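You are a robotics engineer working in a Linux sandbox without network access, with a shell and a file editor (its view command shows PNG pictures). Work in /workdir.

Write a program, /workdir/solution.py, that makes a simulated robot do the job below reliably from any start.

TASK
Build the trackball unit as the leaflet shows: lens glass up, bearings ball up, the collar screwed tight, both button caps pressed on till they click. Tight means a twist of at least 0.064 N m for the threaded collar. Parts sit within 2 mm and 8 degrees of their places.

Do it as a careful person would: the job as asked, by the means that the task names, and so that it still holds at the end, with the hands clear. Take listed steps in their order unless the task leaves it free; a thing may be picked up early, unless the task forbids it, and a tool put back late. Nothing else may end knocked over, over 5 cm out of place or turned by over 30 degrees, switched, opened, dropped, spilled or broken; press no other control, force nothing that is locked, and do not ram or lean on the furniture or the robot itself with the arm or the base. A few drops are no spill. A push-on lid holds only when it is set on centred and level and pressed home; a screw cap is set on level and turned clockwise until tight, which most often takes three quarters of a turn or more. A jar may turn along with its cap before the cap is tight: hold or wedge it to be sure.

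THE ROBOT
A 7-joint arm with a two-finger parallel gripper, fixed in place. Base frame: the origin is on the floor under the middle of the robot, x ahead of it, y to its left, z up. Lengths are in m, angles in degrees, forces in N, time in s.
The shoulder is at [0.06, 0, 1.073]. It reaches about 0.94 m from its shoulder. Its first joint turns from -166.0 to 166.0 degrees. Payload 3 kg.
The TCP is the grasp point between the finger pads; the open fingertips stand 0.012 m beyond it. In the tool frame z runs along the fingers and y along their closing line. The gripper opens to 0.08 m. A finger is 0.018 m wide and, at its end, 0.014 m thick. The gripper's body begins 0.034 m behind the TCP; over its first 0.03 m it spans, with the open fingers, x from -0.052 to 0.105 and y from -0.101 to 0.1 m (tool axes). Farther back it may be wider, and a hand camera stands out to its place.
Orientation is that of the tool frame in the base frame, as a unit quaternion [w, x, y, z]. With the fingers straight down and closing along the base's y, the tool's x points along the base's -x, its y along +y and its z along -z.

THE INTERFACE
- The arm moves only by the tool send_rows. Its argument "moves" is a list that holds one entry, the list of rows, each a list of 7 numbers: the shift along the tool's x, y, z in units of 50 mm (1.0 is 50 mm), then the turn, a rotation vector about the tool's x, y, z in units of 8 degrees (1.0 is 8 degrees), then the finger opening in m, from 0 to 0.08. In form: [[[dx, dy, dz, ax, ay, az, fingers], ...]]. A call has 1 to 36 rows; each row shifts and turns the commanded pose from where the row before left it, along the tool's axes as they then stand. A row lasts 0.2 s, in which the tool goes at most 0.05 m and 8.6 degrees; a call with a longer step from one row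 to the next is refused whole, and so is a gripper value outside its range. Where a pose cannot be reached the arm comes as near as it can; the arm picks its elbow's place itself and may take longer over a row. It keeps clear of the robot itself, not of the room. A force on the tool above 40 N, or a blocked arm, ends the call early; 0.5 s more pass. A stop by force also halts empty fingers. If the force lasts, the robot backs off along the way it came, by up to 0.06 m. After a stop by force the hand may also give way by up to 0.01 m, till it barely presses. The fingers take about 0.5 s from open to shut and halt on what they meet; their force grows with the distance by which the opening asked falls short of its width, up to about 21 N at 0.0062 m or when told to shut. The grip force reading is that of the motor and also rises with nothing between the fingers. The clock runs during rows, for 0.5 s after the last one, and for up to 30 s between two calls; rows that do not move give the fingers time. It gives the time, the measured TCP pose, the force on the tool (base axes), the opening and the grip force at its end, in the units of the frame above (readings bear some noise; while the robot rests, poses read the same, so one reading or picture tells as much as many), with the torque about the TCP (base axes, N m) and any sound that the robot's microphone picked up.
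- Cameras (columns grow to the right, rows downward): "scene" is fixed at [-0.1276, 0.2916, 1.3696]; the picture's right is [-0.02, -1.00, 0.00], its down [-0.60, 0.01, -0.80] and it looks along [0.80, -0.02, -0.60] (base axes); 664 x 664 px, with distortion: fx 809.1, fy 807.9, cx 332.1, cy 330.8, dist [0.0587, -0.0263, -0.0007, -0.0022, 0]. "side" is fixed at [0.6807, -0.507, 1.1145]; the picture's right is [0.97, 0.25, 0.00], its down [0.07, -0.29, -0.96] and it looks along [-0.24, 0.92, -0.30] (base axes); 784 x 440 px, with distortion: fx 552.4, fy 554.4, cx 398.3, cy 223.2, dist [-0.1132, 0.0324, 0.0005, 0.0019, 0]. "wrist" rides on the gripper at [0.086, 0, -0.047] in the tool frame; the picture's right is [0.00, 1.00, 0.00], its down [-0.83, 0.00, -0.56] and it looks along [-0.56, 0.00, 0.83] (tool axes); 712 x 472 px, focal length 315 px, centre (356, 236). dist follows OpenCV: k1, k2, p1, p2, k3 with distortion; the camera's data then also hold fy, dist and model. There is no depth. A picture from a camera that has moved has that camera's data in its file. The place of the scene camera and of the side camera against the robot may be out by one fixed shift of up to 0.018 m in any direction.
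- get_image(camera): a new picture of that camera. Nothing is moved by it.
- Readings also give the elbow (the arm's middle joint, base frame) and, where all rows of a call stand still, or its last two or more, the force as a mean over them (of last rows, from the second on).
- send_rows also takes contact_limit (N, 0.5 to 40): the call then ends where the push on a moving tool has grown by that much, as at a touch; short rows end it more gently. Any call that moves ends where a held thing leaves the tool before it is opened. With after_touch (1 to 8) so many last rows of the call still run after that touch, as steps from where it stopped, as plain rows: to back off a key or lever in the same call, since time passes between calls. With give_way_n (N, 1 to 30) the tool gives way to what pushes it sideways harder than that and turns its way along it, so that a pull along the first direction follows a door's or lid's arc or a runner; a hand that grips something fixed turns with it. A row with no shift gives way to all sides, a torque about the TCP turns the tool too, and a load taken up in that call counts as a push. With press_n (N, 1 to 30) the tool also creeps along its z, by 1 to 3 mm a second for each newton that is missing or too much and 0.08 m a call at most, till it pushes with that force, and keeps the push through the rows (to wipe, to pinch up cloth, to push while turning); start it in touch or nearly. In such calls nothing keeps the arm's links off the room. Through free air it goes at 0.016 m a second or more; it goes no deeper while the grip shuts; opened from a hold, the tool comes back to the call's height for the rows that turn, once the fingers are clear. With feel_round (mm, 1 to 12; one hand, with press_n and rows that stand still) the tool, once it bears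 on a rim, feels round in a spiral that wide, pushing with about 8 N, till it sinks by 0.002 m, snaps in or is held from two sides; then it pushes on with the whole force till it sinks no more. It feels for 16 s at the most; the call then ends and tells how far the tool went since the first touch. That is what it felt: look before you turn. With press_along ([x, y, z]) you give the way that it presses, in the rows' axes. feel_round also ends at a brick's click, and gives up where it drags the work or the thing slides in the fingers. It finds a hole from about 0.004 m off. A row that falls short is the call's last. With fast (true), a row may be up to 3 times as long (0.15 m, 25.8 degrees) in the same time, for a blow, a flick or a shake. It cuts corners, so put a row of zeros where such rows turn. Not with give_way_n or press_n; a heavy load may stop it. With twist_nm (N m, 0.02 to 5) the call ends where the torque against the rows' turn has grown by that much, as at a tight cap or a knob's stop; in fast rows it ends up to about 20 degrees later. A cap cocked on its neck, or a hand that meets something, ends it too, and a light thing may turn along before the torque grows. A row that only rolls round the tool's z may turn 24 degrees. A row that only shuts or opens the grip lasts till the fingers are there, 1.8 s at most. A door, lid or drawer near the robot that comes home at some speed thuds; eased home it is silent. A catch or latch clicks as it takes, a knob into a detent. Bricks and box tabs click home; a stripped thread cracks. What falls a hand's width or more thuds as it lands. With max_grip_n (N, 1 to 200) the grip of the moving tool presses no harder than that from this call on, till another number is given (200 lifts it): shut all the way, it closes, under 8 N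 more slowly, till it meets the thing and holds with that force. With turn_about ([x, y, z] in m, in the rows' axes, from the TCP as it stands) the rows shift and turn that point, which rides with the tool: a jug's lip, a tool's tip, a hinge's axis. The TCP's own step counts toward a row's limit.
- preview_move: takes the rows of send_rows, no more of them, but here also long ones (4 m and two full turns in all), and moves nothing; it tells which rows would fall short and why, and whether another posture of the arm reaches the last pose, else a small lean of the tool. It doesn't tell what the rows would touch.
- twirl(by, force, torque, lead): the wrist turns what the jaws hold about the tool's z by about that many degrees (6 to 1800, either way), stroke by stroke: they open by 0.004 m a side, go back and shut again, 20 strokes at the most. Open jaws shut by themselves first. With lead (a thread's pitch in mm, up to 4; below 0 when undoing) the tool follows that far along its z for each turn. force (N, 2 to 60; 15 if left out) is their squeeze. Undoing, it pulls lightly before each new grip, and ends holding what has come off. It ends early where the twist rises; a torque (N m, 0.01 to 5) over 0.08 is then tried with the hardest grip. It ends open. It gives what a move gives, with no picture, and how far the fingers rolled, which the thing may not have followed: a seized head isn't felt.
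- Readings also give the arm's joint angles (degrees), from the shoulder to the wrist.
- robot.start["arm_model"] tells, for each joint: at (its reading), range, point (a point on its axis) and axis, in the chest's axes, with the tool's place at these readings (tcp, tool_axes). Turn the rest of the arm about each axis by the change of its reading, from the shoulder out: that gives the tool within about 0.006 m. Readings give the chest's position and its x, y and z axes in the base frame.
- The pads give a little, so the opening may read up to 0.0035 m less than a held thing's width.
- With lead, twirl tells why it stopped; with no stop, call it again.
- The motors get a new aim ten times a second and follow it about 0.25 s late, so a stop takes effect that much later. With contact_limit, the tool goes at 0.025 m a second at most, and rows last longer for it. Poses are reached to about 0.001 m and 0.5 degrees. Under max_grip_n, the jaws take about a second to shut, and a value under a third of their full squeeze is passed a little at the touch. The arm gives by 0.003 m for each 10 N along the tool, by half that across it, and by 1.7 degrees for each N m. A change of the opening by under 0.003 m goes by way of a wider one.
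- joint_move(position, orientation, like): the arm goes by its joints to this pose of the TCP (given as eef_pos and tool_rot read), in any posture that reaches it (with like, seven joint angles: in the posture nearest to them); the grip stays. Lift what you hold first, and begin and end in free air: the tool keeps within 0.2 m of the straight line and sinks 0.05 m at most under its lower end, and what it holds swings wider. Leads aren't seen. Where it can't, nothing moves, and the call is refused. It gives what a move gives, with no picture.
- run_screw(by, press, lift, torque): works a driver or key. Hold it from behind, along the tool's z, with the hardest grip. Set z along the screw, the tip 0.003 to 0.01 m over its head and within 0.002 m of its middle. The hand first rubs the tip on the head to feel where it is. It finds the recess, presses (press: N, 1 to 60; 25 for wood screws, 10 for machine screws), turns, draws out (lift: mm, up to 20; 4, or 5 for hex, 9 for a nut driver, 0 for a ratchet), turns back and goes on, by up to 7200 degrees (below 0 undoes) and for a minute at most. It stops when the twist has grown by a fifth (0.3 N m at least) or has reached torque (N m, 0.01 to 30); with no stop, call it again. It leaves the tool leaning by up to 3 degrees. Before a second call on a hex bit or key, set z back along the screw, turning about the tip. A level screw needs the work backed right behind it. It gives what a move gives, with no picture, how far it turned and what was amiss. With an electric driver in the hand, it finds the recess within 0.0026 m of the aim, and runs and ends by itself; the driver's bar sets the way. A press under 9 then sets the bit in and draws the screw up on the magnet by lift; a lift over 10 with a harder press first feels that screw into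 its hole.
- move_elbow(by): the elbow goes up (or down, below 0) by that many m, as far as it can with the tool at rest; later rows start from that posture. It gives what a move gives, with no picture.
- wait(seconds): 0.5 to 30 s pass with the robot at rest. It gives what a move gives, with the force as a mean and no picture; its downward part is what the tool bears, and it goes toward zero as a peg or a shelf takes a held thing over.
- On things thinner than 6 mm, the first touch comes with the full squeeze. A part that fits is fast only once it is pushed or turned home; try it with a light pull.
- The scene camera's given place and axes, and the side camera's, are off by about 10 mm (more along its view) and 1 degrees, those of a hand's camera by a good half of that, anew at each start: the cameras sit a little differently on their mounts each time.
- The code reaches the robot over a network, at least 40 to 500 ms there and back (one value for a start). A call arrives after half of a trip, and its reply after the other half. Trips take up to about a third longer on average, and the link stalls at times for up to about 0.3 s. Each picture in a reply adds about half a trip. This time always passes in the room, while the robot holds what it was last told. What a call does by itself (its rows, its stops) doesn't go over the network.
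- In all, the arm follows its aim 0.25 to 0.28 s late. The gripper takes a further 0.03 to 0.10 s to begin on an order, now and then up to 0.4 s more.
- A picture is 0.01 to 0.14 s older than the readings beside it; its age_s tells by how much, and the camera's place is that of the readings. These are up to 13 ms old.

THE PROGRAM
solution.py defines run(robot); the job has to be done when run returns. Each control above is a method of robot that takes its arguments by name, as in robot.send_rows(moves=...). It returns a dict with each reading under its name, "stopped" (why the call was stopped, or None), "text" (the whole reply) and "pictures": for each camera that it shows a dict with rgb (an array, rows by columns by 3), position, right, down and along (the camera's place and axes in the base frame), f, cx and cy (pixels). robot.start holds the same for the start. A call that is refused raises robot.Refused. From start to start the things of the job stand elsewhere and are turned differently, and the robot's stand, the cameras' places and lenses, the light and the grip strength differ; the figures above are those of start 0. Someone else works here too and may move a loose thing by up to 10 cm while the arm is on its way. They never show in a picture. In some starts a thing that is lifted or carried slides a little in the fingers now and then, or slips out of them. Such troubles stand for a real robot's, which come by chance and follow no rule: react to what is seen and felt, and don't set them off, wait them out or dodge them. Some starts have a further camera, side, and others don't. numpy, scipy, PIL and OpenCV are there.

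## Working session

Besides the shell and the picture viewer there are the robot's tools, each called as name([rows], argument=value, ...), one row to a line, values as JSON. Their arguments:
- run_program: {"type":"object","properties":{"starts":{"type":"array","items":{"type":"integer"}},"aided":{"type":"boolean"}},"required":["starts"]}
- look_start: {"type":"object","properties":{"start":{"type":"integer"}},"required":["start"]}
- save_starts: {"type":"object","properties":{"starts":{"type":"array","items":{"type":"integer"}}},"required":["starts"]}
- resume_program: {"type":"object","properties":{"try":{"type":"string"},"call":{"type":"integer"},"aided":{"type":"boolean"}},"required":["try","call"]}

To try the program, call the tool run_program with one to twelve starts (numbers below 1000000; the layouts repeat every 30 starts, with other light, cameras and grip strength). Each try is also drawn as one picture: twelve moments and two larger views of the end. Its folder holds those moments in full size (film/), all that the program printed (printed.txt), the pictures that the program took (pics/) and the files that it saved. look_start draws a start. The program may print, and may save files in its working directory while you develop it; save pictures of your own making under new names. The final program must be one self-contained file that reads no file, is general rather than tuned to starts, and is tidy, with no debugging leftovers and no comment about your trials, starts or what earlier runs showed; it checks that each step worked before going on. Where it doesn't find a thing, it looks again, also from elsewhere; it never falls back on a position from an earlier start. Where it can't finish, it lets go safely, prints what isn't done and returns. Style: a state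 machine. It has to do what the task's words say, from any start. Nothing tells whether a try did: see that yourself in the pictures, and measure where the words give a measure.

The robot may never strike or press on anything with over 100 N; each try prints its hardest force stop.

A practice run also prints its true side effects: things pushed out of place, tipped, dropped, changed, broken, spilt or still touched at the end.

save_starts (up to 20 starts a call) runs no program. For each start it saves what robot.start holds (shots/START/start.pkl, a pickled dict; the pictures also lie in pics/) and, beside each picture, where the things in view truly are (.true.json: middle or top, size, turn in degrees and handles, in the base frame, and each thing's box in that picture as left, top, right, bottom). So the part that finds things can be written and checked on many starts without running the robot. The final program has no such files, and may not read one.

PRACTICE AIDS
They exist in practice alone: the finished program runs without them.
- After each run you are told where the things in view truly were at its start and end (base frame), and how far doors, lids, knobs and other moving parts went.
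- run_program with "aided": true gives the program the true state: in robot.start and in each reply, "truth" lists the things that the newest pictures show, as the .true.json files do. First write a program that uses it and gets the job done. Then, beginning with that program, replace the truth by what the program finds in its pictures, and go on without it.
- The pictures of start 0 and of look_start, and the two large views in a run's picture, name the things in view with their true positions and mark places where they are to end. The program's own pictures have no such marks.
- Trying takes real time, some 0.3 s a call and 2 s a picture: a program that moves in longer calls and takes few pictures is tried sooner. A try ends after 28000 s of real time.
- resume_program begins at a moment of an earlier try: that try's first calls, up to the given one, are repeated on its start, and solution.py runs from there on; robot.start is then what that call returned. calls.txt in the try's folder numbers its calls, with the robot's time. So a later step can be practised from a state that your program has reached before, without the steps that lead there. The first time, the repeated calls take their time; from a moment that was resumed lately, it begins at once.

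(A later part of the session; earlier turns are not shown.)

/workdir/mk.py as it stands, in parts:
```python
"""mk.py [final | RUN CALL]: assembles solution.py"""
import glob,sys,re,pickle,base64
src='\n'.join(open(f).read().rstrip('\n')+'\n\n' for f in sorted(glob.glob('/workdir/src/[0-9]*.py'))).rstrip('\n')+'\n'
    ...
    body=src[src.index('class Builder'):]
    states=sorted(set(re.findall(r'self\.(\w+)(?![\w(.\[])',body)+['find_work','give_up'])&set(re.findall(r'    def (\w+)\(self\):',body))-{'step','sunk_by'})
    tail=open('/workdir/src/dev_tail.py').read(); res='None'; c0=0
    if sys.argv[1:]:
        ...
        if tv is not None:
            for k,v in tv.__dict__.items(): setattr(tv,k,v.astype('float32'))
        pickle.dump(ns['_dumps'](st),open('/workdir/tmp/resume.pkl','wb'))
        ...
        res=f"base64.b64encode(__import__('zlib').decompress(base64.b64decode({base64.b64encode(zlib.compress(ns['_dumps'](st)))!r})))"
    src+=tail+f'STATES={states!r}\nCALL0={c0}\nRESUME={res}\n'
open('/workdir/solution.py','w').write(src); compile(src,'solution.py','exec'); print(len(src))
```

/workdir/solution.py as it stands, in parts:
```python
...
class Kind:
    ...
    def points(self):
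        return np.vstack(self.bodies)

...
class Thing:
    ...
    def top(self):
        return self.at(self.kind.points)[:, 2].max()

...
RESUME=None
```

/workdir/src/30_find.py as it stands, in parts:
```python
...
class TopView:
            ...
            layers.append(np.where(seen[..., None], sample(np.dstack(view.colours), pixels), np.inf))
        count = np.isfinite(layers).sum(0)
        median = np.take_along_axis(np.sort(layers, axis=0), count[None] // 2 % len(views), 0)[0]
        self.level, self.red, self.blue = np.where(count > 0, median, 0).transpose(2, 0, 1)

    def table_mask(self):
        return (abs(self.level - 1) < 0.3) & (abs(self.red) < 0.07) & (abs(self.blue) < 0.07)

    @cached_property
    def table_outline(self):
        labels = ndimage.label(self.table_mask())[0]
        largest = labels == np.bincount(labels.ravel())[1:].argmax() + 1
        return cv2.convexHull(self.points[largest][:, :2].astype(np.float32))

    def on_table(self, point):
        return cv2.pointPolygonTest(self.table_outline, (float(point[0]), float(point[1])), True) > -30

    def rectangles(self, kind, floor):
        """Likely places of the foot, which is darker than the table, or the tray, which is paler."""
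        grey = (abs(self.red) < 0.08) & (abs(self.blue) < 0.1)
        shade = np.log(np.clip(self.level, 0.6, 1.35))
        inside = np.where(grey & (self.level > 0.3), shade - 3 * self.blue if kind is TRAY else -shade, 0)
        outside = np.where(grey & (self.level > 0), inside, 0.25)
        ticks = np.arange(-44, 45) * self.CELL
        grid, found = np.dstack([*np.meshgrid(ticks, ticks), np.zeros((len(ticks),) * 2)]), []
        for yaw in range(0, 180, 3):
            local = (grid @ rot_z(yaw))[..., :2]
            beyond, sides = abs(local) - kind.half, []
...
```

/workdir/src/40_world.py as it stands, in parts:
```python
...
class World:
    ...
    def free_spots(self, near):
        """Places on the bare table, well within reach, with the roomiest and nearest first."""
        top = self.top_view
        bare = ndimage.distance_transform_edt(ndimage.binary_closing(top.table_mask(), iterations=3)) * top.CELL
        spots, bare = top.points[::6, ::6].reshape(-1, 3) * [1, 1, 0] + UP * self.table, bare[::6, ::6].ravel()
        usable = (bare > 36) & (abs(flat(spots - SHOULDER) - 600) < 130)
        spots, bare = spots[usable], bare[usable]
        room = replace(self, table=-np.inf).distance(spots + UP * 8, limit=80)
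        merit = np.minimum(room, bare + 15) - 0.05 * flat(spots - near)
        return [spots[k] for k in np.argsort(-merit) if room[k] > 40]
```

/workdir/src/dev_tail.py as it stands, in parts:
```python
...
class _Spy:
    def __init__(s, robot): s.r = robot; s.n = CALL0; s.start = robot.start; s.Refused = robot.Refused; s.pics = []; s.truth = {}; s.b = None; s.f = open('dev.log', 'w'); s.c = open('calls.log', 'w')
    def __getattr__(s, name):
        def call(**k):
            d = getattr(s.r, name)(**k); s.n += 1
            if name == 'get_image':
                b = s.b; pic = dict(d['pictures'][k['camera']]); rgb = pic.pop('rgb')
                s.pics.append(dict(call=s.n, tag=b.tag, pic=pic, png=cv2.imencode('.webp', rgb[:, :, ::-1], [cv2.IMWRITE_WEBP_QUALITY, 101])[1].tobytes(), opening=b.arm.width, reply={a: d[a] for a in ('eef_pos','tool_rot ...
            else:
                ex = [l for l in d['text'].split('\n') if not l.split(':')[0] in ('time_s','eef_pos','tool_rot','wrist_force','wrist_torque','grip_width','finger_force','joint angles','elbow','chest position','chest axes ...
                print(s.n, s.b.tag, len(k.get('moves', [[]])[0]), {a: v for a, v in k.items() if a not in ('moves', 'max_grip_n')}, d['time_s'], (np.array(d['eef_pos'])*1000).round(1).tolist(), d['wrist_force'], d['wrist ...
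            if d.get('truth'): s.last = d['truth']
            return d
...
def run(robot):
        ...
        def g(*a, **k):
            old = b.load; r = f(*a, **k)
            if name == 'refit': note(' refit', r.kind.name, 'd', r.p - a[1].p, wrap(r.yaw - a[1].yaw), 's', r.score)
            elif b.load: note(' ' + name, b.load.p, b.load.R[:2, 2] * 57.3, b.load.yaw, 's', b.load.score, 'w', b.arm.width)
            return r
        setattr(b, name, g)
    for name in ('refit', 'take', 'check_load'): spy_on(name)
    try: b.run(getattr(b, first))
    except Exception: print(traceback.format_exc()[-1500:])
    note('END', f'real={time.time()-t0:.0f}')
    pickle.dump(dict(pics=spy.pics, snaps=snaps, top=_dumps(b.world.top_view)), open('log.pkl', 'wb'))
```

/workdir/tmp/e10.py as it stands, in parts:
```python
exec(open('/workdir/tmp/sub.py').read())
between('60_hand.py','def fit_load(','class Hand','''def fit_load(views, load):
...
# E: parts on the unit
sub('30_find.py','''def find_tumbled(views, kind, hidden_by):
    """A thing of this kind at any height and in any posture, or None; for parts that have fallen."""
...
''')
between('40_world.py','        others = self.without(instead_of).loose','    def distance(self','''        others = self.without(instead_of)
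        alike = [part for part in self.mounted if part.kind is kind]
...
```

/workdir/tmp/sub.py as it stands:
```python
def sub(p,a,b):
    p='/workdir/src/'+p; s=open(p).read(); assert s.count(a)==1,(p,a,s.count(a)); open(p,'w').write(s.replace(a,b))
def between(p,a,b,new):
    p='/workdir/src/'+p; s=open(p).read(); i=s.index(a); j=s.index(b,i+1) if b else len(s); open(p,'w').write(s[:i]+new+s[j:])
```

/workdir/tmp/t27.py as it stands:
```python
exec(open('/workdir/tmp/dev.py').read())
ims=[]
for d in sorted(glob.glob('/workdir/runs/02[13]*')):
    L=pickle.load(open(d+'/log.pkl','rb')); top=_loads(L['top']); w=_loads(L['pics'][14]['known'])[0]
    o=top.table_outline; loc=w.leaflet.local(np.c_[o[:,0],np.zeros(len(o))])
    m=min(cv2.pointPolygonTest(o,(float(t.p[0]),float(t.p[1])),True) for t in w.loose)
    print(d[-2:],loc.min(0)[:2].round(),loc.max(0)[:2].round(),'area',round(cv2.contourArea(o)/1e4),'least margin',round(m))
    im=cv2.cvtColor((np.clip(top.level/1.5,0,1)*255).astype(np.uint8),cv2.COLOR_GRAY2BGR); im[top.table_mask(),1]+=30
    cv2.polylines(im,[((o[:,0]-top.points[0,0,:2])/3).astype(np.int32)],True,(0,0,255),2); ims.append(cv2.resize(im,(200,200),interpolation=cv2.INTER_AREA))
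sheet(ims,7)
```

View /workdir/tmp/a.png

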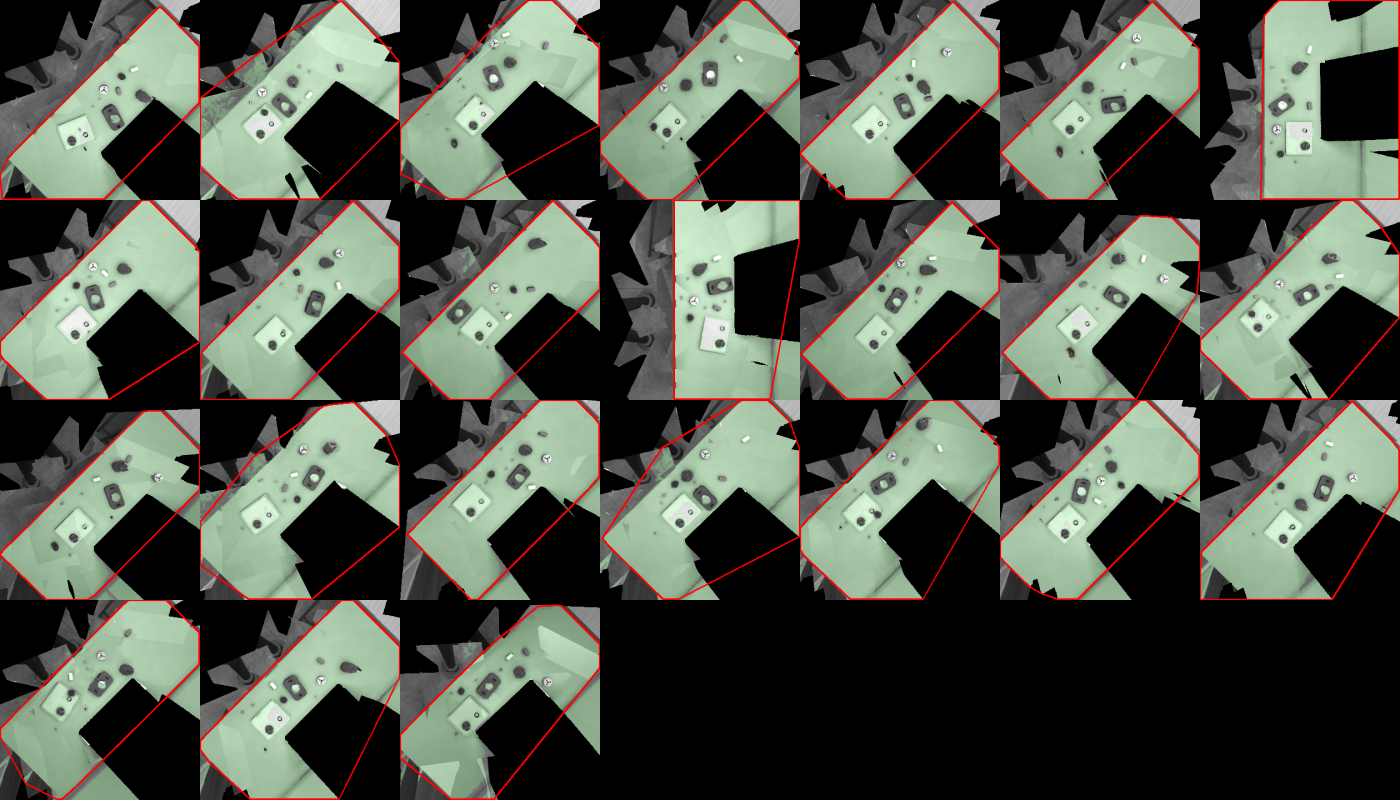

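```bash
cd /workdir; cat > tmp/e11.py <<'EOF'
exec(open('/workdir/tmp/sub.py').read())
between('30_find.py','    def table_mask(self):','    def on_table','''    @cached_property
    def bare_table(self):
        """Mask of the largest stretch that has the table's colour."""
        alike = (abs(self.level - 1) < 0.3) & (abs(self.red) < 0.07) & (abs(self.blue) < 0.07)
        labels = ndimage.label(ndimage.binary_opening(alike, iterations=3))[0]
        return ndimage.binary_closing(labels == np.bincount(labels.ravel())[1:].argmax() + 1, iterations=3)

    @cached_property
    def table_outline(self):
        return cv2.convexHull(self.points[self.bare_table][:, :2].astype(np.float32))

''')
sub('40_world.py','ndimage.binary_closing(top.table_mask(), iterations=3)','top.bare_table')
sub('dev_tail.py','''            d = getattr(s.r, name)(**k); s.n += 1
''','''            b = s.b; step = len(b.world.fitted) if hasattr(b, 'world') else 0; drop = False
            if step != s.step: s.step = step; s.since = s.n
            if FAULTS and s.n - s.since > 420: raise KeyboardInterrupt
            if name == 'send_rows' and b.tag.startswith('insert') and b.load and step in s.drops and len(k['moves'][0]) > 6:
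                s.drops.remove(step); rows = k['moves'][0]; drop = True
                i = len(rows) - 1 if s.rng.random() < 0.3 else int(s.rng.integers(4, len(rows)))
                rows = rows[:i] + [r[:6] + [min(b.arm.width + 9, 80) / 1000] for r in rows[i:i + 2]]; k = dict(k, moves=[rows])
            d = getattr(s.r, name)(**k); s.n += 1
            if drop: d['stopped'] = f'DROP at row {i}'
''')
sub('dev_tail.py',"s.b = None; s.f","s.b = None; s.step = -1; s.rng = np.random.default_rng(int(robot.start['pictures']['scene']['rgb'].sum()) if not RESUME else 1); s.drops = set(s.rng.choice(10, FAULTS, replace=False, p=np.array(WEIGHTS) / sum(WEIGHTS)).tolist()); s.f")
sub('dev_tail.py',"    except Exception: print(traceback","    except BaseException: print(traceback")
s=open('/workdir/mk.py').read()
s=s.replace("src+=tail+f'STATES","src+=tail+f'FAULTS={os.environ.get(\"FAULTS\",0)}\\nWEIGHTS={os.environ.get(\"WEIGHTS\",[1,1,1,.5,.5,.5,1.3,1.3,1,1])}\\nSTATES").replace('import glob','import os,glob')
s=s.replace("for k,v in tv.__dict__.items(): setattr(tv,k,v.astype('float32'))","tv.__dict__={k:v.astype('float32') for k,v in tv.__dict__.items() if k in ('points','level','red','blue')}")
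s=s.replace("{'step','sunk_by'}","{'step','sunk_by','straighten'}")
open('/workdir/mk.py','w').write(s)
EOF
python3 tmp/e11.py; sed -i 's/top.table_mask()/top.bare_table/' tmp/t27.py; python3 tmp/t27.py | awk '{print $1,$(NF-3),$NF}' | tr '\n' ';'; FAULTS=4 python3 mk.py; tail -5 solution.py | cut -c1-300; python3 -m pyflakes solution.py 2>/dev/null | head
```

```text
61 56 104;63 76 135;64 71 44;66 57 37;67 57 82;68 57 78;69 76 45;70 71 68;72 59 45;73 57 94;74 64 40;75 57 33;76 56 48;77 70 38;78 57 47;79 75 48;80 57 34;81 67 67;82 69 62;83 58 58;84 66 46;85 58 68;86 68 51;87 56 37;103116
FAULTS=4
WEIGHTS=[1, 1, 1, 0.5, 0.5, 0.5, 1.3, 1.3, 1, 1]
STATES=['calibrate', 'examine_foot', 'find_part', 'find_work', 'finish', 'give_up', 'insert', 'next_step', 'pick', 'place_foot', 'press_home', 'put_aside', 'recover', 'release', 'search', 'survey', 'tighten']
CALL0=0
RESUME=None
```

View /workdir/tmp/a.png

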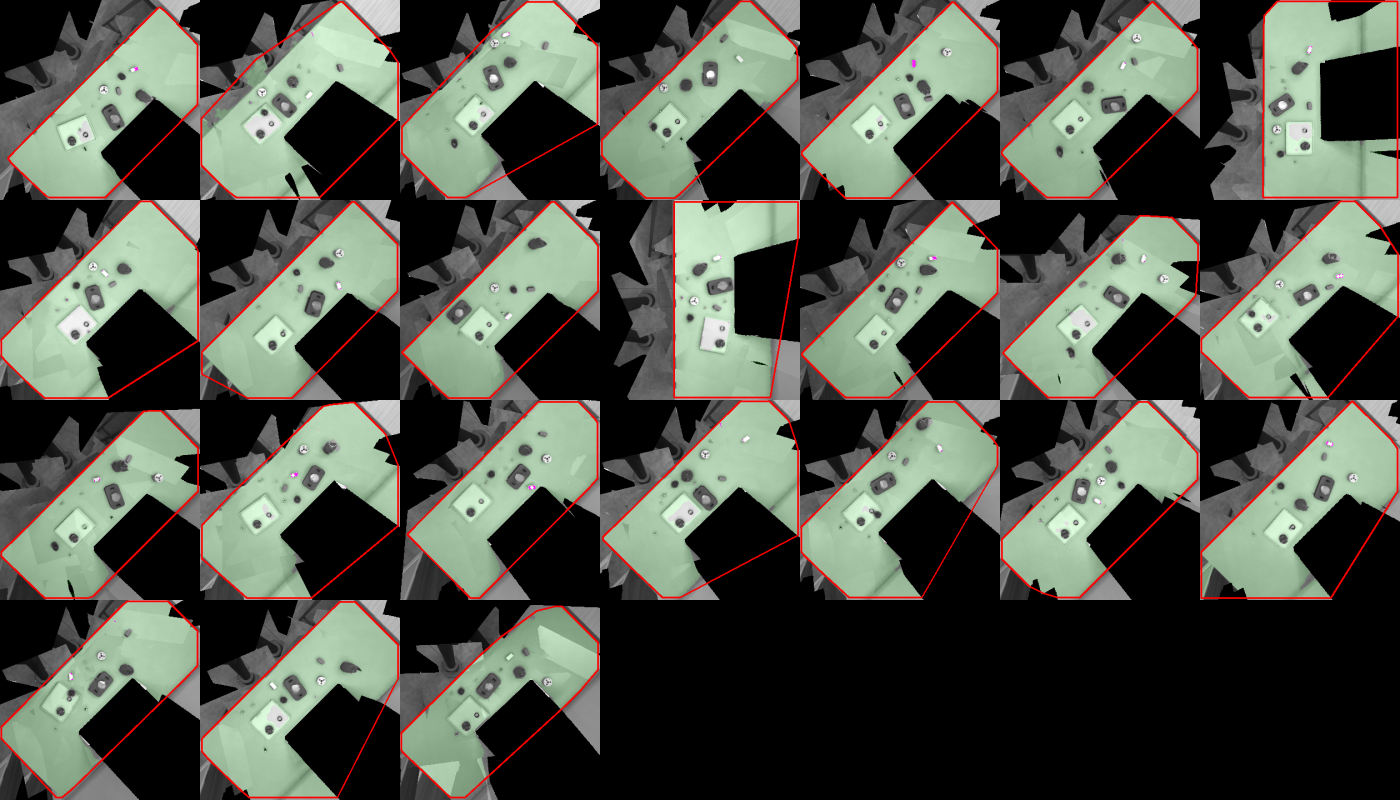

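run_program(starts=[88,89,90,91,92,93,94,95,96,97,98,99], aided=true)

```text
start 88: the program ran to its end; ended at 63 s after 69 calls; force stops 0; side effects: none; picture: runs/026_start88/film.png
truly, at the start (base frame, m): weighted foot middle [0.656, 0.488, 0.757], turned 105.0 degrees; blue sensor board middle [0.462, 0.639, 0.755], turned -23.0 degrees; bearing carrier middle [0.694, 0.226, 0.747], turned 123.0 degrees; lens barrel middle [0.58, 0.383, 0.747], turned 169.0 degrees; ball bearing unit middle [0.618, 0.341, 0.748], turned -86.0 degrees; ball bearing unit middle [0.565, 0.422, 0.748], turned -164.0 degrees; ball bearing unit middle [0.647, 0.356, 0.748], turned -121.0 degrees; red ball middle [0.41, 0.429, 0.757], turned 40.0 degrees; threaded collar middle [0.54, 0.313, 0.766], turned -130.0 degrees; button cap middle [0.762, 0.279, 0.746], turned 103.0 degrees; button cap middle [0.804, 0.115, 0.746], turned -166.0 degrees; small parts tray middle [0.472, 0.591, 0.746], turned -43.0 degrees
truly, at the end (base frame, m): weighted foot middle [0.656, 0.488, 0.757], turned 105.0 degrees; blue sensor board middle [0.462, 0.639, 0.755], turned -23.0 degrees; bearing carrier middle [0.694, 0.226, 0.747], turned 123.0 degrees; lens barrel middle [0.58, 0.383, 0.747], turned 169.0 degrees; ball bearing unit middle [0.618, 0.341, 0.748], turned -86.0 degrees; ball bearing unit middle [0.565, 0.422, 0.748], turned -164.0 degrees; ball bearing unit middle [0.647, 0.356, 0.748], turned -121.0 degrees; red ball middle [0.41, 0.429, 0.757], turned 40.0 degrees; threaded collar middle [0.54, 0.313, 0.766], turned -130.0 degrees; button cap middle [0.762, 0.279, 0.746], turned 103.0 degrees; button cap middle [0.804, 0.115, 0.746], turned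 -166.0 degrees
survey: 'eef_pos'
find_work: 'eef_pos'
find_work: 'eef_pos'
find_work: 'eef_pos'
find_work: 'eef_pos'
find_work: 'eef_pos'
find_work: 'eef_pos'
find_work: 'eef_pos'
find_work: 'eef_pos'
find_work: 'eef_pos'
find_work: 'eef_pos'
find_work: 'eef_pos'
find_work: 'eef_pos'
find_work: 'eef_pos'
find_work: 'eef_pos'
find_work: 'eef_pos'
find_work: 'eef_pos'
Not fitted: board, carrier, lens, bearing, bearing, bearing, ball, collar, orange cap, white cap

start 89: the program ran to its end; ended at 83 s after 69 calls; force stops 0; side effects: none; picture: runs/026_start89/film.png
truly, at the start (base frame, m): weighted foot middle [0.428, 0.433, 0.757], turned 137.0 degrees; blue sensor board middle [0.374, 0.702, 0.755], turned -28.0 degrees; bearing carrier middle [0.628, 0.27, 0.747], turned -40.0 degrees; lens barrel middle [0.51, 0.558, 0.747], turned -97.0 degrees; ball bearing unit middle [0.498, 0.496, 0.748], turned 12.0 degrees; ball bearing unit middle [0.477, 0.539, 0.748], turned 147.0 degrees; ball bearing unit middle [0.397, 0.653, 0.752], turned 90.0 degrees; red ball middle [0.434, 0.769, 0.757], turned -148.0 degrees; threaded collar middle [0.597, 0.392, 0.766], turned -117.0 degrees; button cap middle [0.681, 0.335, 0.746], turned -94.0 degrees; button cap middle [0.761, 0.264, 0.746], turned 30.0 degrees; small parts tray middle [0.38, 0.654, 0.746], turned -48.0 degrees
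truly, at the end (base frame, m): weighted foot middle [0.428, 0.433, 0.757], turned 137.0 degrees; blue sensor board middle [0.374, 0.702, 0.755], turned -28.0 degrees; bearing carrier middle [0.628, 0.27, 0.747], turned -40.0 degrees; lens barrel middle [0.51, 0.558, 0.747], turned -97.0 degrees; ball bearing unit middle [0.498, 0.496, 0.748], turned 12.0 degrees; ball bearing unit middle [0.477, 0.539, 0.748], turned 147.0 degrees; ball bearing unit middle [0.397, 0.653, 0.752], turned 90.0 degrees; red ball middle [0.434, 0.769, 0.757], turned -148.0 degrees; threaded collar middle [0.597, 0.392, 0.766], turned -117.0 degrees; button cap middle [0.681, 0.335, 0.746], turned -94.0 degrees; button cap middle [0.761, 0.264, 0.746], turned 30.0 degrees
survey: 'eef_pos'
find_work: 'eef_pos'
find_work: 'eef_pos'
find_work: 'eef_pos'
find_work: 'eef_pos'
find_work: 'eef_pos'
find_work: 'eef_pos'
find_work: 'eef_pos'
find_work: 'eef_pos'
find_work: 'eef_pos'
find_work: 'eef_pos'
find_work: 'eef_pos'
find_work: 'eef_pos'
find_work: 'eef_pos'
find_work: 'eef_pos'
find_work: 'eef_pos'
find_work: 'eef_pos'
Not fitted: board, carrier, lens, bearing, bearing, bearing, ball, collar, orange cap, white cap

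start 90: the program ran to its end; ended at 92 s after 69 calls; force stops 0; side effects: none; picture: runs/026_start90/film.png
truly, at the start (base frame, m): weighted foot middle [0.545, 0.311, 0.757], turned -52.0 degrees; blue sensor board middle [0.435, 0.516, 0.755], turned -22.0 degrees; bearing carrier middle [0.651, 0.224, 0.747], turned 173.0 degrees; lens barrel middle [0.408, 0.433, 0.751], turned 70.0 degrees; ball bearing unit middle [0.397, 0.292, 0.748], turned -163.0 degrees; ball bearing unit middle [0.549, 0.204, 0.748], turned 12.0 degrees; ball bearing unit middle [0.42, 0.27, 0.748], turned 105.0 degrees; red ball middle [0.364, 0.368, 0.757], turned 116.0 degrees; threaded collar middle [0.718, 0.269, 0.766], turned 57.0 degrees; button cap middle [0.759, 0.098, 0.746], turned -60.0 degrees; button cap middle [0.641, 0.374, 0.746], turned 42.0 degrees; small parts tray middle [0.446, 0.468, 0.746], turned -42.0 degrees; leaflet middle [0.734, 0.487, 0.873], turned -50.0 degrees
truly, at the end (base frame, m): weighted foot middle [0.545, 0.311, 0.757], turned -52.0 degrees; blue sensor board middle [0.435, 0.516, 0.755], turned -22.0 degrees; bearing carrier middle [0.651, 0.224, 0.747], turned 173.0 degrees; lens barrel middle [0.408, 0.433, 0.751], turned 70.0 degrees; ball bearing unit middle [0.397, 0.292, 0.748], turned -163.0 degrees; ball bearing unit middle [0.549, 0.204, 0.748], turned 12.0 degrees; ball bearing unit middle [0.42, 0.27, 0.748], turned 105.0 degrees; red ball middle [0.364, 0.368, 0.757], turned 116.0 degrees; threaded collar middle [0.718, 0.269, 0.766], turned 57.0 degrees; button cap middle [0.759, 0.098, 0.746], turned -60.0 degrees; button cap middle [0.641, 0.374, 0.746], turned 42.0 degrees
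survey: 'eef_pos'
find_work: 'eef_pos'
find_work: 'eef_pos'
find_work: 'eef_pos'
find_work: 'eef_pos'
find_work: 'eef_pos'
find_work: 'eef_pos'
find_work: 'eef_pos'
find_work: 'eef_pos'
find_work: 'eef_pos'
find_work: 'eef_pos'
find_work: 'eef_pos'
find_work: 'eef_pos'
find_work: 'eef_pos'
find_work: 'eef_pos'
find_work: 'eef_pos'
find_work: 'eef_pos'
Not fitted: board, carrier, lens, bearing, bearing, bearing, ball, collar, orange cap, white cap

start 91: the program ran to its end; ended at 71 s after 69 calls; force stops 0; side effects: none; picture: runs/026_start91/film.png
truly, at the start (base frame, m): weighted foot middle [0.627, 0.56, 0.757], turned 61.0 degrees; blue sensor board middle [0.403, 0.687, 0.755], turned -2.0 degrees; bearing carrier middle [0.575, 0.409, 0.747], turned -53.0 degrees; lens barrel middle [0.476, 0.734, 0.746], turned -33.0 degrees; ball bearing unit middle [0.518, 0.501, 0.748], turned 59.0 degrees; ball bearing unit middle [0.554, 0.461, 0.748], turned 5.0 degrees; ball bearing unit middle [0.447, 0.627, 0.752], turned -34.0 degrees; red ball middle [0.67, 0.337, 0.757], turned 104.0 degrees; threaded collar middle [0.782, 0.444, 0.766], turned -171.0 degrees; button cap middle [0.741, 0.299, 0.746], turned 70.0 degrees; button cap middle [0.656, 0.42, 0.746], turned 165.0 degrees; small parts tray middle [0.429, 0.646, 0.746], turned -22.0 degrees
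truly, at the end (base frame, m): weighted foot middle [0.627, 0.56, 0.757], turned 61.0 degrees; blue sensor board middle [0.403, 0.687, 0.755], turned -2.0 degrees; bearing carrier middle [0.575, 0.409, 0.747], turned -53.0 degrees; lens barrel middle [0.476, 0.734, 0.746], turned -33.0 degrees; ball bearing unit middle [0.518, 0.501, 0.748], turned 59.0 degrees; ball bearing unit middle [0.554, 0.461, 0.748], turned 5.0 degrees; ball bearing unit middle [0.447, 0.627, 0.752], turned -34.0 degrees; red ball middle [0.67, 0.337, 0.757], turned 104.0 degrees; threaded collar middle [0.782, 0.444, 0.766], turned -171.0 degrees; button cap middle [0.741, 0.299, 0.746], turned 70.0 degrees; button cap middle [0.656, 0.42, 0.746], turned 165.0 degrees
survey: 'eef_pos'
find_work: 'eef_pos'
find_work: 'eef_pos'
find_work: 'eef_pos'
find_work: 'eef_pos'
find_work: 'eef_pos'
find_work: 'eef_pos'
find_work: 'eef_pos'
find_work: 'eef_pos'
find_work: 'eef_pos'
find_work: 'eef_pos'
find_work: 'eef_pos'
find_work: 'eef_pos'
find_work: 'eef_pos'
find_work: 'eef_pos'
find_work: 'eef_pos'
find_work: 'eef_pos'
Not fitted: board, carrier, lens, bearing, bearing, bearing, ball, collar, orange cap, white cap

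start 92: the program ran to its end; ended at 70 s after 69 calls; force stops 0; side effects: none; picture: runs/026_start92/film.png
truly, at the start (base frame, m): weighted foot middle [0.482, 0.445, 0.757], turned -70.0 degrees; blue sensor board middle [0.321, 0.699, 0.755], turned -23.0 degrees; bearing carrier middle [0.664, 0.422, 0.747], turned -20.0 degrees; lens barrel middle [0.357, 0.429, 0.747], turned 179.0 degrees; ball bearing unit middle [0.423, 0.714, 0.748], turned 59.0 degrees; ball bearing unit middle [0.536, 0.518, 0.748], turned -9.0 degrees; ball bearing unit middle [0.402, 0.338, 0.748], turned 32.0 degrees; red ball middle [0.585, 0.501, 0.757], turned -177.0 degrees; threaded collar middle [0.286, 0.508, 0.766], turned -147.0 degrees; button cap middle [0.659, 0.28, 0.746], turned 49.0 degrees; button cap middle [0.528, 0.574, 0.746], turned -68.0 degrees
truly, at the end (base frame, m): weighted foot middle [0.482, 0.445, 0.757], turned -70.0 degrees; blue sensor board middle [0.321, 0.699, 0.755], turned -23.0 degrees; bearing carrier middle [0.664, 0.422, 0.747], turned -20.0 degrees; lens barrel middle [0.357, 0.429, 0.747], turned 179.0 degrees; ball bearing unit middle [0.423, 0.714, 0.748], turned 59.0 degrees; ball bearing unit middle [0.536, 0.518, 0.748], turned -9.0 degrees; ball bearing unit middle [0.402, 0.338, 0.748], turned 32.0 degrees; red ball middle [0.585, 0.501, 0.757], turned -177.0 degrees; threaded collar middle [0.286, 0.508, 0.766], turned -147.0 degrees; button cap middle [0.659, 0.28, 0.746], turned 49.0 degrees; button cap middle [0.528, 0.574, 0.746], turned -68.0 degrees
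survey: 'eef_pos'
find_work: 'eef_pos'
find_work: 'eef_pos'
find_work: 'eef_pos'
find_work: 'eef_pos'
find_work: 'eef_pos'
find_work: 'eef_pos'
find_work: 'eef_pos'
find_work: 'eef_pos'
find_work: 'eef_pos'
find_work: 'eef_pos'
find_work: 'eef_pos'
find_work: 'eef_pos'
find_work: 'eef_pos'
find_work: 'eef_pos'
find_work: 'eef_pos'
find_work: 'eef_pos'
Not fitted: board, carrier, lens, bearing, bearing, bearing, ball, collar, orange cap, white cap

start 93: the program ran to its end; ended at 65 s after 69 calls; force stops 0; side effects: none; picture: runs/026_start93/film.png
truly, at the start (base frame, m): weighted foot middle [0.472, 0.493, 0.757], turned -137.0 degrees; blue sensor board middle [0.342, 0.649, 0.755], turned -22.0 degrees; bearing carrier middle [0.35, 0.422, 0.747], turned 1.0 degrees; lens barrel middle [0.288, 0.478, 0.747], turned -50.0 degrees; ball bearing unit middle [0.557, 0.281, 0.748], turned -119.0 degrees; ball bearing unit middle [0.611, 0.307, 0.748], turned -101.0 degrees; ball bearing unit middle [0.556, 0.481, 0.748], turned -66.0 degrees; red ball middle [0.364, 0.53, 0.761], turned 112.0 degrees; threaded collar middle [0.516, 0.365, 0.766], turned -101.0 degrees; button cap middle [0.606, 0.438, 0.746], turned 41.0 degrees; button cap middle [0.778, 0.289, 0.746], turned -16.0 degrees
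truly, at the end (base frame, m): weighted foot middle [0.472, 0.493, 0.757], turned -137.0 degrees; blue sensor board middle [0.342, 0.649, 0.755], turned -22.0 degrees; bearing carrier middle [0.35, 0.422, 0.747], turned 1.0 degrees; lens barrel middle [0.288, 0.478, 0.747], turned -50.0 degrees; ball bearing unit middle [0.557, 0.281, 0.748], turned -119.0 degrees; ball bearing unit middle [0.611, 0.307, 0.748], turned -101.0 degrees; ball bearing unit middle [0.556, 0.481, 0.748], turned -66.0 degrees; red ball middle [0.364, 0.53, 0.761], turned 112.0 degrees; threaded collar middle [0.516, 0.365, 0.766], turned -101.0 degrees; button cap middle [0.606, 0.438, 0.746], turned 41.0 degrees; button cap middle [0.778, 0.289, 0.746], turned -16.0 degrees
survey: 'eef_pos'
find_work: 'eef_pos'
find_work: 'eef_pos'
find_work: 'eef_pos'
find_work: 'eef_pos'
find_work: 'eef_pos'
find_work: 'eef_pos'
find_work: 'eef_pos'
find_work: 'eef_pos'
find_work: 'eef_pos'
find_work: 'eef_pos'
find_work: 'eef_pos'
find_work: 'eef_pos'
find_work: 'eef_pos'
find_work: 'eef_pos'
find_work: 'eef_pos'
find_work: 'eef_pos'
Not fitted: board, carrier, lens, bearing, bearing, bearing, ball, collar, orange cap, white cap

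start 94: the program ran to its end; ended at 66 s after 69 calls; force stops 0; side effects: none; picture: runs/026_start94/film.png
truly, at the start (base frame, m): weighted foot middle [0.522, 0.343, 0.757], turned 67.0 degrees; blue sensor board middle [0.414, 0.6, 0.755], turned -27.0 degrees; bearing carrier middle [0.528, 0.155, 0.747], turned 23.0 degrees; lens barrel middle [0.456, 0.481, 0.751], turned 45.0 degrees; ball bearing unit middle [0.33, 0.349, 0.748], turned -48.0 degrees; ball bearing unit middle [0.272, 0.626, 0.748], turned -118.0 degrees; ball bearing unit middle [0.365, 0.389, 0.748], turned 79.0 degrees; red ball middle [0.311, 0.694, 0.757], turned -50.0 degrees; threaded collar middle [0.61, 0.26, 0.766], turned 179.0 degrees; button cap middle [0.59, 0.108, 0.746], turned -108.0 degrees; button cap middle [0.809, 0.167, 0.746], turned -164.0 degrees
truly, at the end (base frame, m): weighted foot middle [0.522, 0.343, 0.757], turned 67.0 degrees; blue sensor board middle [0.414, 0.6, 0.755], turned -27.0 degrees; bearing carrier middle [0.528, 0.155, 0.747], turned 23.0 degrees; lens barrel middle [0.456, 0.481, 0.751], turned 45.0 degrees; ball bearing unit middle [0.33, 0.349, 0.748], turned -48.0 degrees; ball bearing unit middle [0.272, 0.626, 0.748], turned -118.0 degrees; ball bearing unit middle [0.365, 0.389, 0.748], turned 79.0 degrees; red ball middle [0.311, 0.694, 0.757], turned -50.0 degrees; threaded collar middle [0.61, 0.26, 0.766], turned 179.0 degrees; button cap middle [0.59, 0.108, 0.746], turned -108.0 degrees; button cap middle [0.809, 0.167, 0.746], turned -164.0 degrees
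survey: 'eef_pos'
find_work: 'eef_pos'
find_work: 'eef_pos'
find_work: 'eef_pos'
find_work: 'eef_pos'
find_work: 'eef_pos'
find_work: 'eef_pos'
find_work: 'eef_pos'
find_work: 'eef_pos'
find_work: 'eef_pos'
find_work: 'eef_pos'
find_work: 'eef_pos'
find_work: 'eef_pos'
find_work: 'eef_pos'
find_work: 'eef_pos'
find_work: 'eef_pos'
find_work: 'eef_pos'
Not fitted: board, carrier, lens, bearing, bearing, bearing, ball, collar, orange cap, white cap

start 95: the program ran to its end; ended at 97 s after 69 calls; force stops 0; side effects: none; picture: runs/026_start95/film.png
truly, at the start (base frame, m): weighted foot middle [0.39, 0.586, 0.757], turned 165.0 degrees; blue sensor board middle [0.093, 0.543, 0.755], turned 28.0 degrees; bearing carrier middle [0.705, 0.452, 0.747], turned 84.0 degrees; lens barrel middle [0.126, 0.742, 0.747], turned 97.0 degrees; ball bearing unit middle [0.34, 0.496, 0.748], turned -30.0 degrees; ball bearing unit middle [0.413, 0.494, 0.748], turned 138.0 degrees; ball bearing unit middle [0.268, 0.645, 0.748], turned -168.0 degrees; red ball middle [0.544, 0.579, 0.757], turned -20.0 degrees; threaded collar middle [0.547, 0.423, 0.766], turned -78.0 degrees; button cap middle [0.32, 0.404, 0.746], turned -73.0 degrees; button cap middle [0.499, 0.513, 0.746], turned 16.0 degrees; small parts tray middle [0.137, 0.521, 0.746], turned 8.0 degrees
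truly, at the end (base frame, m): weighted foot middle [0.39, 0.586, 0.757], turned 165.0 degrees; blue sensor board middle [0.093, 0.543, 0.755], turned 28.0 degrees; bearing carrier middle [0.705, 0.452, 0.747], turned 84.0 degrees; lens barrel middle [0.126, 0.742, 0.747], turned 97.0 degrees; ball bearing unit middle [0.34, 0.496, 0.748], turned -30.0 degrees; ball bearing unit middle [0.413, 0.494, 0.748], turned 138.0 degrees; ball bearing unit middle [0.268, 0.645, 0.748], turned -168.0 degrees; red ball middle [0.544, 0.579, 0.757], turned -20.0 degrees; threaded collar middle [0.547, 0.423, 0.766], turned -78.0 degrees; button cap middle [0.32, 0.404, 0.746], turned -73.0 degrees; button cap middle [0.499, 0.513, 0.746], turned 16.0 degrees
survey: 'eef_pos'
find_work: 'eef_pos'
find_work: 'eef_pos'
find_work: 'eef_pos'
find_work: 'eef_pos'
find_work: 'eef_pos'
find_work: 'eef_pos'
find_work: 'eef_pos'
find_work: 'eef_pos'
find_work: 'eef_pos'
find_work: 'eef_pos'
find_work: 'eef_pos'
find_work: 'eef_pos'
find_work: 'eef_pos'
find_work: 'eef_pos'
find_work: 'eef_pos'
find_work: 'eef_pos'
Not fitted: board, carrier, lens, bearing, bearing, bearing, ball, collar, orange cap, white cap

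start 96: the program ran to its end; ended at 66 s after 69 calls; force stops 0; side effects: none; picture: runs/026_start96/film.png
truly, at the start (base frame, m): weighted foot middle [0.55, 0.383, 0.757], turned 92.0 degrees; blue sensor board middle [0.317, 0.699, 0.755], turned -25.0 degrees; bearing carrier middle [0.3, 0.455, 0.747], turned 135.0 degrees; lens barrel middle [0.398, 0.738, 0.747], turned -162.0 degrees; ball bearing unit middle [0.279, 0.582, 0.748], turned 40.0 degrees; ball bearing unit middle [0.512, 0.619, 0.748], turned 158.0 degrees; ball bearing unit middle [0.296, 0.785, 0.748], turned 148.0 degrees; red ball middle [0.246, 0.663, 0.761], turned -69.0 degrees; threaded collar middle [0.421, 0.442, 0.766], turned 5.0 degrees; button cap middle [0.709, 0.299, 0.746], turned -44.0 degrees; button cap middle [0.628, 0.187, 0.746], turned -140.0 degrees; small parts tray middle [0.325, 0.651, 0.746], turned -45.0 degrees
truly, at the end (base frame, m): weighted foot middle [0.55, 0.383, 0.757], turned 92.0 degrees; blue sensor board middle [0.317, 0.699, 0.755], turned -25.0 degrees; bearing carrier middle [0.3, 0.455, 0.747], turned 135.0 degrees; lens barrel middle [0.398, 0.738, 0.747], turned -162.0 degrees; ball bearing unit middle [0.279, 0.582, 0.748], turned 40.0 degrees; ball bearing unit middle [0.512, 0.619, 0.748], turned 158.0 degrees; ball bearing unit middle [0.296, 0.785, 0.748], turned 148.0 degrees; red ball middle [0.246, 0.663, 0.761], turned -69.0 degrees; threaded collar middle [0.421, 0.442, 0.766], turned 5.0 degrees; button cap middle [0.709, 0.299, 0.746], turned -44.0 degrees; button cap middle [0.628, 0.187, 0.746], turned -140.0 degrees
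survey: 'eef_pos'
find_work: 'eef_pos'
find_work: 'eef_pos'
find_work: 'eef_pos'
find_work: 'eef_pos'
find_work: 'eef_pos'
find_work: 'eef_pos'
find_work: 'eef_pos'
find_work: 'eef_pos'
find_work: 'eef_pos'
find_work: 'eef_pos'
find_work: 'eef_pos'
find_work: 'eef_pos'
find_work: 'eef_pos'
find_work: 'eef_pos'
find_work: 'eef_pos'
find_work: 'eef_pos'
Not fitted: board, carrier, lens, bearing, bearing, bearing, ball, collar, orange cap, white cap

start 97: the program ran to its end; ended at 66 s after 69 calls; force stops 0; side effects: none; picture: runs/026_start97/film.png
truly, at the start (base frame, m): weighted foot middle [0.553, 0.527, 0.757], turned -115.0 degrees; blue sensor board middle [0.363, 0.679, 0.755], turned -22.0 degrees; bearing carrier middle [0.781, 0.234, 0.747], turned 131.0 degrees; lens barrel middle [0.516, 0.381, 0.747], turned -32.0 degrees; ball bearing unit middle [0.464, 0.628, 0.752], turned -29.0 degrees; ball bearing unit middle [0.427, 0.459, 0.748], turned 98.0 degrees; ball bearing unit middle [0.456, 0.706, 0.748], turned 139.0 degrees; red ball middle [0.58, 0.374, 0.757], turned 139.0 degrees; threaded collar middle [0.65, 0.419, 0.766], turned 58.0 degrees; button cap middle [0.601, 0.295, 0.746], turned -180.0 degrees; button cap middle [0.684, 0.491, 0.746], turned -101.0 degrees
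truly, at the end (base frame, m): weighted foot middle [0.553, 0.527, 0.757], turned -115.0 degrees; blue sensor board middle [0.363, 0.679, 0.755], turned -22.0 degrees; bearing carrier middle [0.781, 0.234, 0.747], turned 131.0 degrees; lens barrel middle [0.516, 0.381, 0.747], turned -32.0 degrees; ball bearing unit middle [0.464, 0.628, 0.752], turned -29.0 degrees; ball bearing unit middle [0.427, 0.459, 0.748], turned 98.0 degrees; ball bearing unit middle [0.456, 0.706, 0.748], turned 139.0 degrees; red ball middle [0.58, 0.374, 0.757], turned 139.0 degrees; threaded collar middle [0.65, 0.419, 0.766], turned 58.0 degrees; button cap middle [0.601, 0.295, 0.746], turned -180.0 degrees; button cap middle [0.684, 0.491, 0.746], turned -101.0 degrees
survey: 'eef_pos'
find_work: 'eef_pos'
find_work: 'eef_pos'
find_work: 'eef_pos'
find_work: 'eef_pos'
find_work: 'eef_pos'
find_work: 'eef_pos'
find_work: 'eef_pos'
find_work: 'eef_pos'
find_work: 'eef_pos'
find_work: 'eef_pos'
find_work: 'eef_pos'
find_work: 'eef_pos'
find_work: 'eef_pos'
find_work: 'eef_pos'
find_work: 'eef_pos'
find_work: 'eef_pos'
Not fitted: board, carrier, lens, bearing, bearing, bearing, ball, collar, orange cap, white cap

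start 98: the program ran to its end; ended at 65 s after 69 calls; force stops 0; side effects: none; picture: runs/026_start98/film.png
truly, at the start (base frame, m): weighted foot middle [0.603, 0.522, 0.757], turned 172.0 degrees; blue sensor board middle [0.365, 0.654, 0.755], turned -23.0 degrees; bearing carrier middle [0.726, 0.157, 0.747], turned -177.0 degrees; lens barrel middle [0.434, 0.784, 0.747], turned 3.0 degrees; ball bearing unit middle [0.541, 0.447, 0.748], turned 32.0 degrees; ball bearing unit middle [0.666, 0.445, 0.748], turned 63.0 degrees; ball bearing unit middle [0.47, 0.513, 0.748], turned -66.0 degrees; red ball middle [0.31, 0.768, 0.757], turned 52.0 degrees; threaded collar middle [0.464, 0.425, 0.766], turned -34.0 degrees; button cap middle [0.653, 0.307, 0.746], turned 26.0 degrees; button cap middle [0.718, 0.285, 0.746], turned -16.0 degrees; small parts tray middle [0.376, 0.606, 0.746], turned -43.0 degrees
truly, at the end (base frame, m): weighted foot middle [0.603, 0.522, 0.757], turned 172.0 degrees; blue sensor board middle [0.365, 0.654, 0.755], turned -23.0 degrees; bearing carrier middle [0.726, 0.157, 0.747], turned -177.0 degrees; lens barrel middle [0.434, 0.784, 0.747], turned 3.0 degrees; ball bearing unit middle [0.541, 0.447, 0.748], turned 32.0 degrees; ball bearing unit middle [0.666, 0.445, 0.748], turned 63.0 degrees; ball bearing unit middle [0.47, 0.513, 0.748], turned -66.0 degrees; red ball middle [0.31, 0.768, 0.757], turned 52.0 degrees; threaded collar middle [0.464, 0.425, 0.766], turned -34.0 degrees; button cap middle [0.653, 0.307, 0.746], turned 26.0 degrees; button cap middle [0.718, 0.285, 0.746], turned -16.0 degrees
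survey: 'eef_pos'
find_work: 'eef_pos'
find_work: 'eef_pos'
find_work: 'eef_pos'
find_work: 'eef_pos'
find_work: 'eef_pos'
find_work: 'eef_pos'
find_work: 'eef_pos'
find_work: 'eef_pos'
find_work: 'eef_pos'
find_work: 'eef_pos'
find_work: 'eef_pos'
find_work: 'eef_pos'
find_work: 'eef_pos'
find_work: 'eef_pos'
find_work: 'eef_pos'
find_work: 'eef_pos'
Not fitted: board, carrier, lens, bearing, bearing, bearing, ball, collar, orange cap, white cap

start 99: the program ran to its end; ended at 92 s after 69 calls; force stops 0; side effects: none; picture: runs/026_start99/film.png
truly, at the start (base frame, m): weighted foot middle [0.641, 0.048, 0.757], turned 146.0 degrees; blue sensor board middle [0.768, 0.27, 0.755], turned -70.0 degrees; bearing carrier middle [0.614, 0.181, 0.747], turned -77.0 degrees; lens barrel middle [0.587, 0.25, 0.747], turned -11.0 degrees; ball bearing unit middle [0.719, 0.359, 0.748], turned -150.0 degrees; ball bearing unit middle [0.65, -0.086, 0.748], turned 13.0 degrees; ball bearing unit middle [0.664, -0.042, 0.748], turned 114.0 degrees; red ball middle [0.633, 0.312, 0.757], turned -91.0 degrees; threaded collar middle [0.726, -0.147, 0.766], turned -11.0 degrees; button cap middle [0.792, -0.252, 0.746], turned 14.0 degrees; button cap middle [0.794, 0.055, 0.746], turned 174.0 degrees
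truly, at the end (base frame, m): weighted foot middle [0.641, 0.048, 0.757], turned 146.0 degrees; blue sensor board middle [0.768, 0.27, 0.755], turned -70.0 degrees; bearing carrier middle [0.614, 0.181, 0.747], turned -77.0 degrees; lens barrel middle [0.587, 0.25, 0.747], turned -11.0 degrees; ball bearing unit middle [0.719, 0.359, 0.748], turned -150.0 degrees; ball bearing unit middle [0.65, -0.086, 0.748], turned 13.0 degrees; ball bearing unit middle [0.664, -0.042, 0.748], turned 114.0 degrees; red ball middle [0.633, 0.312, 0.757], turned -91.0 degrees; threaded collar middle [0.726, -0.147, 0.766], turned -11.0 degrees; button cap middle [0.792, -0.252, 0.746], turned 14.0 degrees; button cap middle [0.794, 0.055, 0.746], turned 174.0 degrees; small parts tray middle [0.74, 0.23, 0.746], turned -90.0 degrees
survey: 'eef_pos'
find_work: 'eef_pos'
find_work: 'eef_pos'
find_work: 'eef_pos'
find_work: 'eef_pos'
find_work: 'eef_pos'
find_work: 'eef_pos'
find_work: 'eef_pos'
find_work: 'eef_pos'
find_work: 'eef_pos'
find_work: 'eef_pos'
find_work: 'eef_pos'
find_work: 'eef_pos'
find_work: 'eef_pos'
find_work: 'eef_pos'
find_work: 'eef_pos'
find_work: 'eef_pos'
Not fitted: board, carrier, lens, bearing, bearing, bearing, ball, collar, orange cap, white cap
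```

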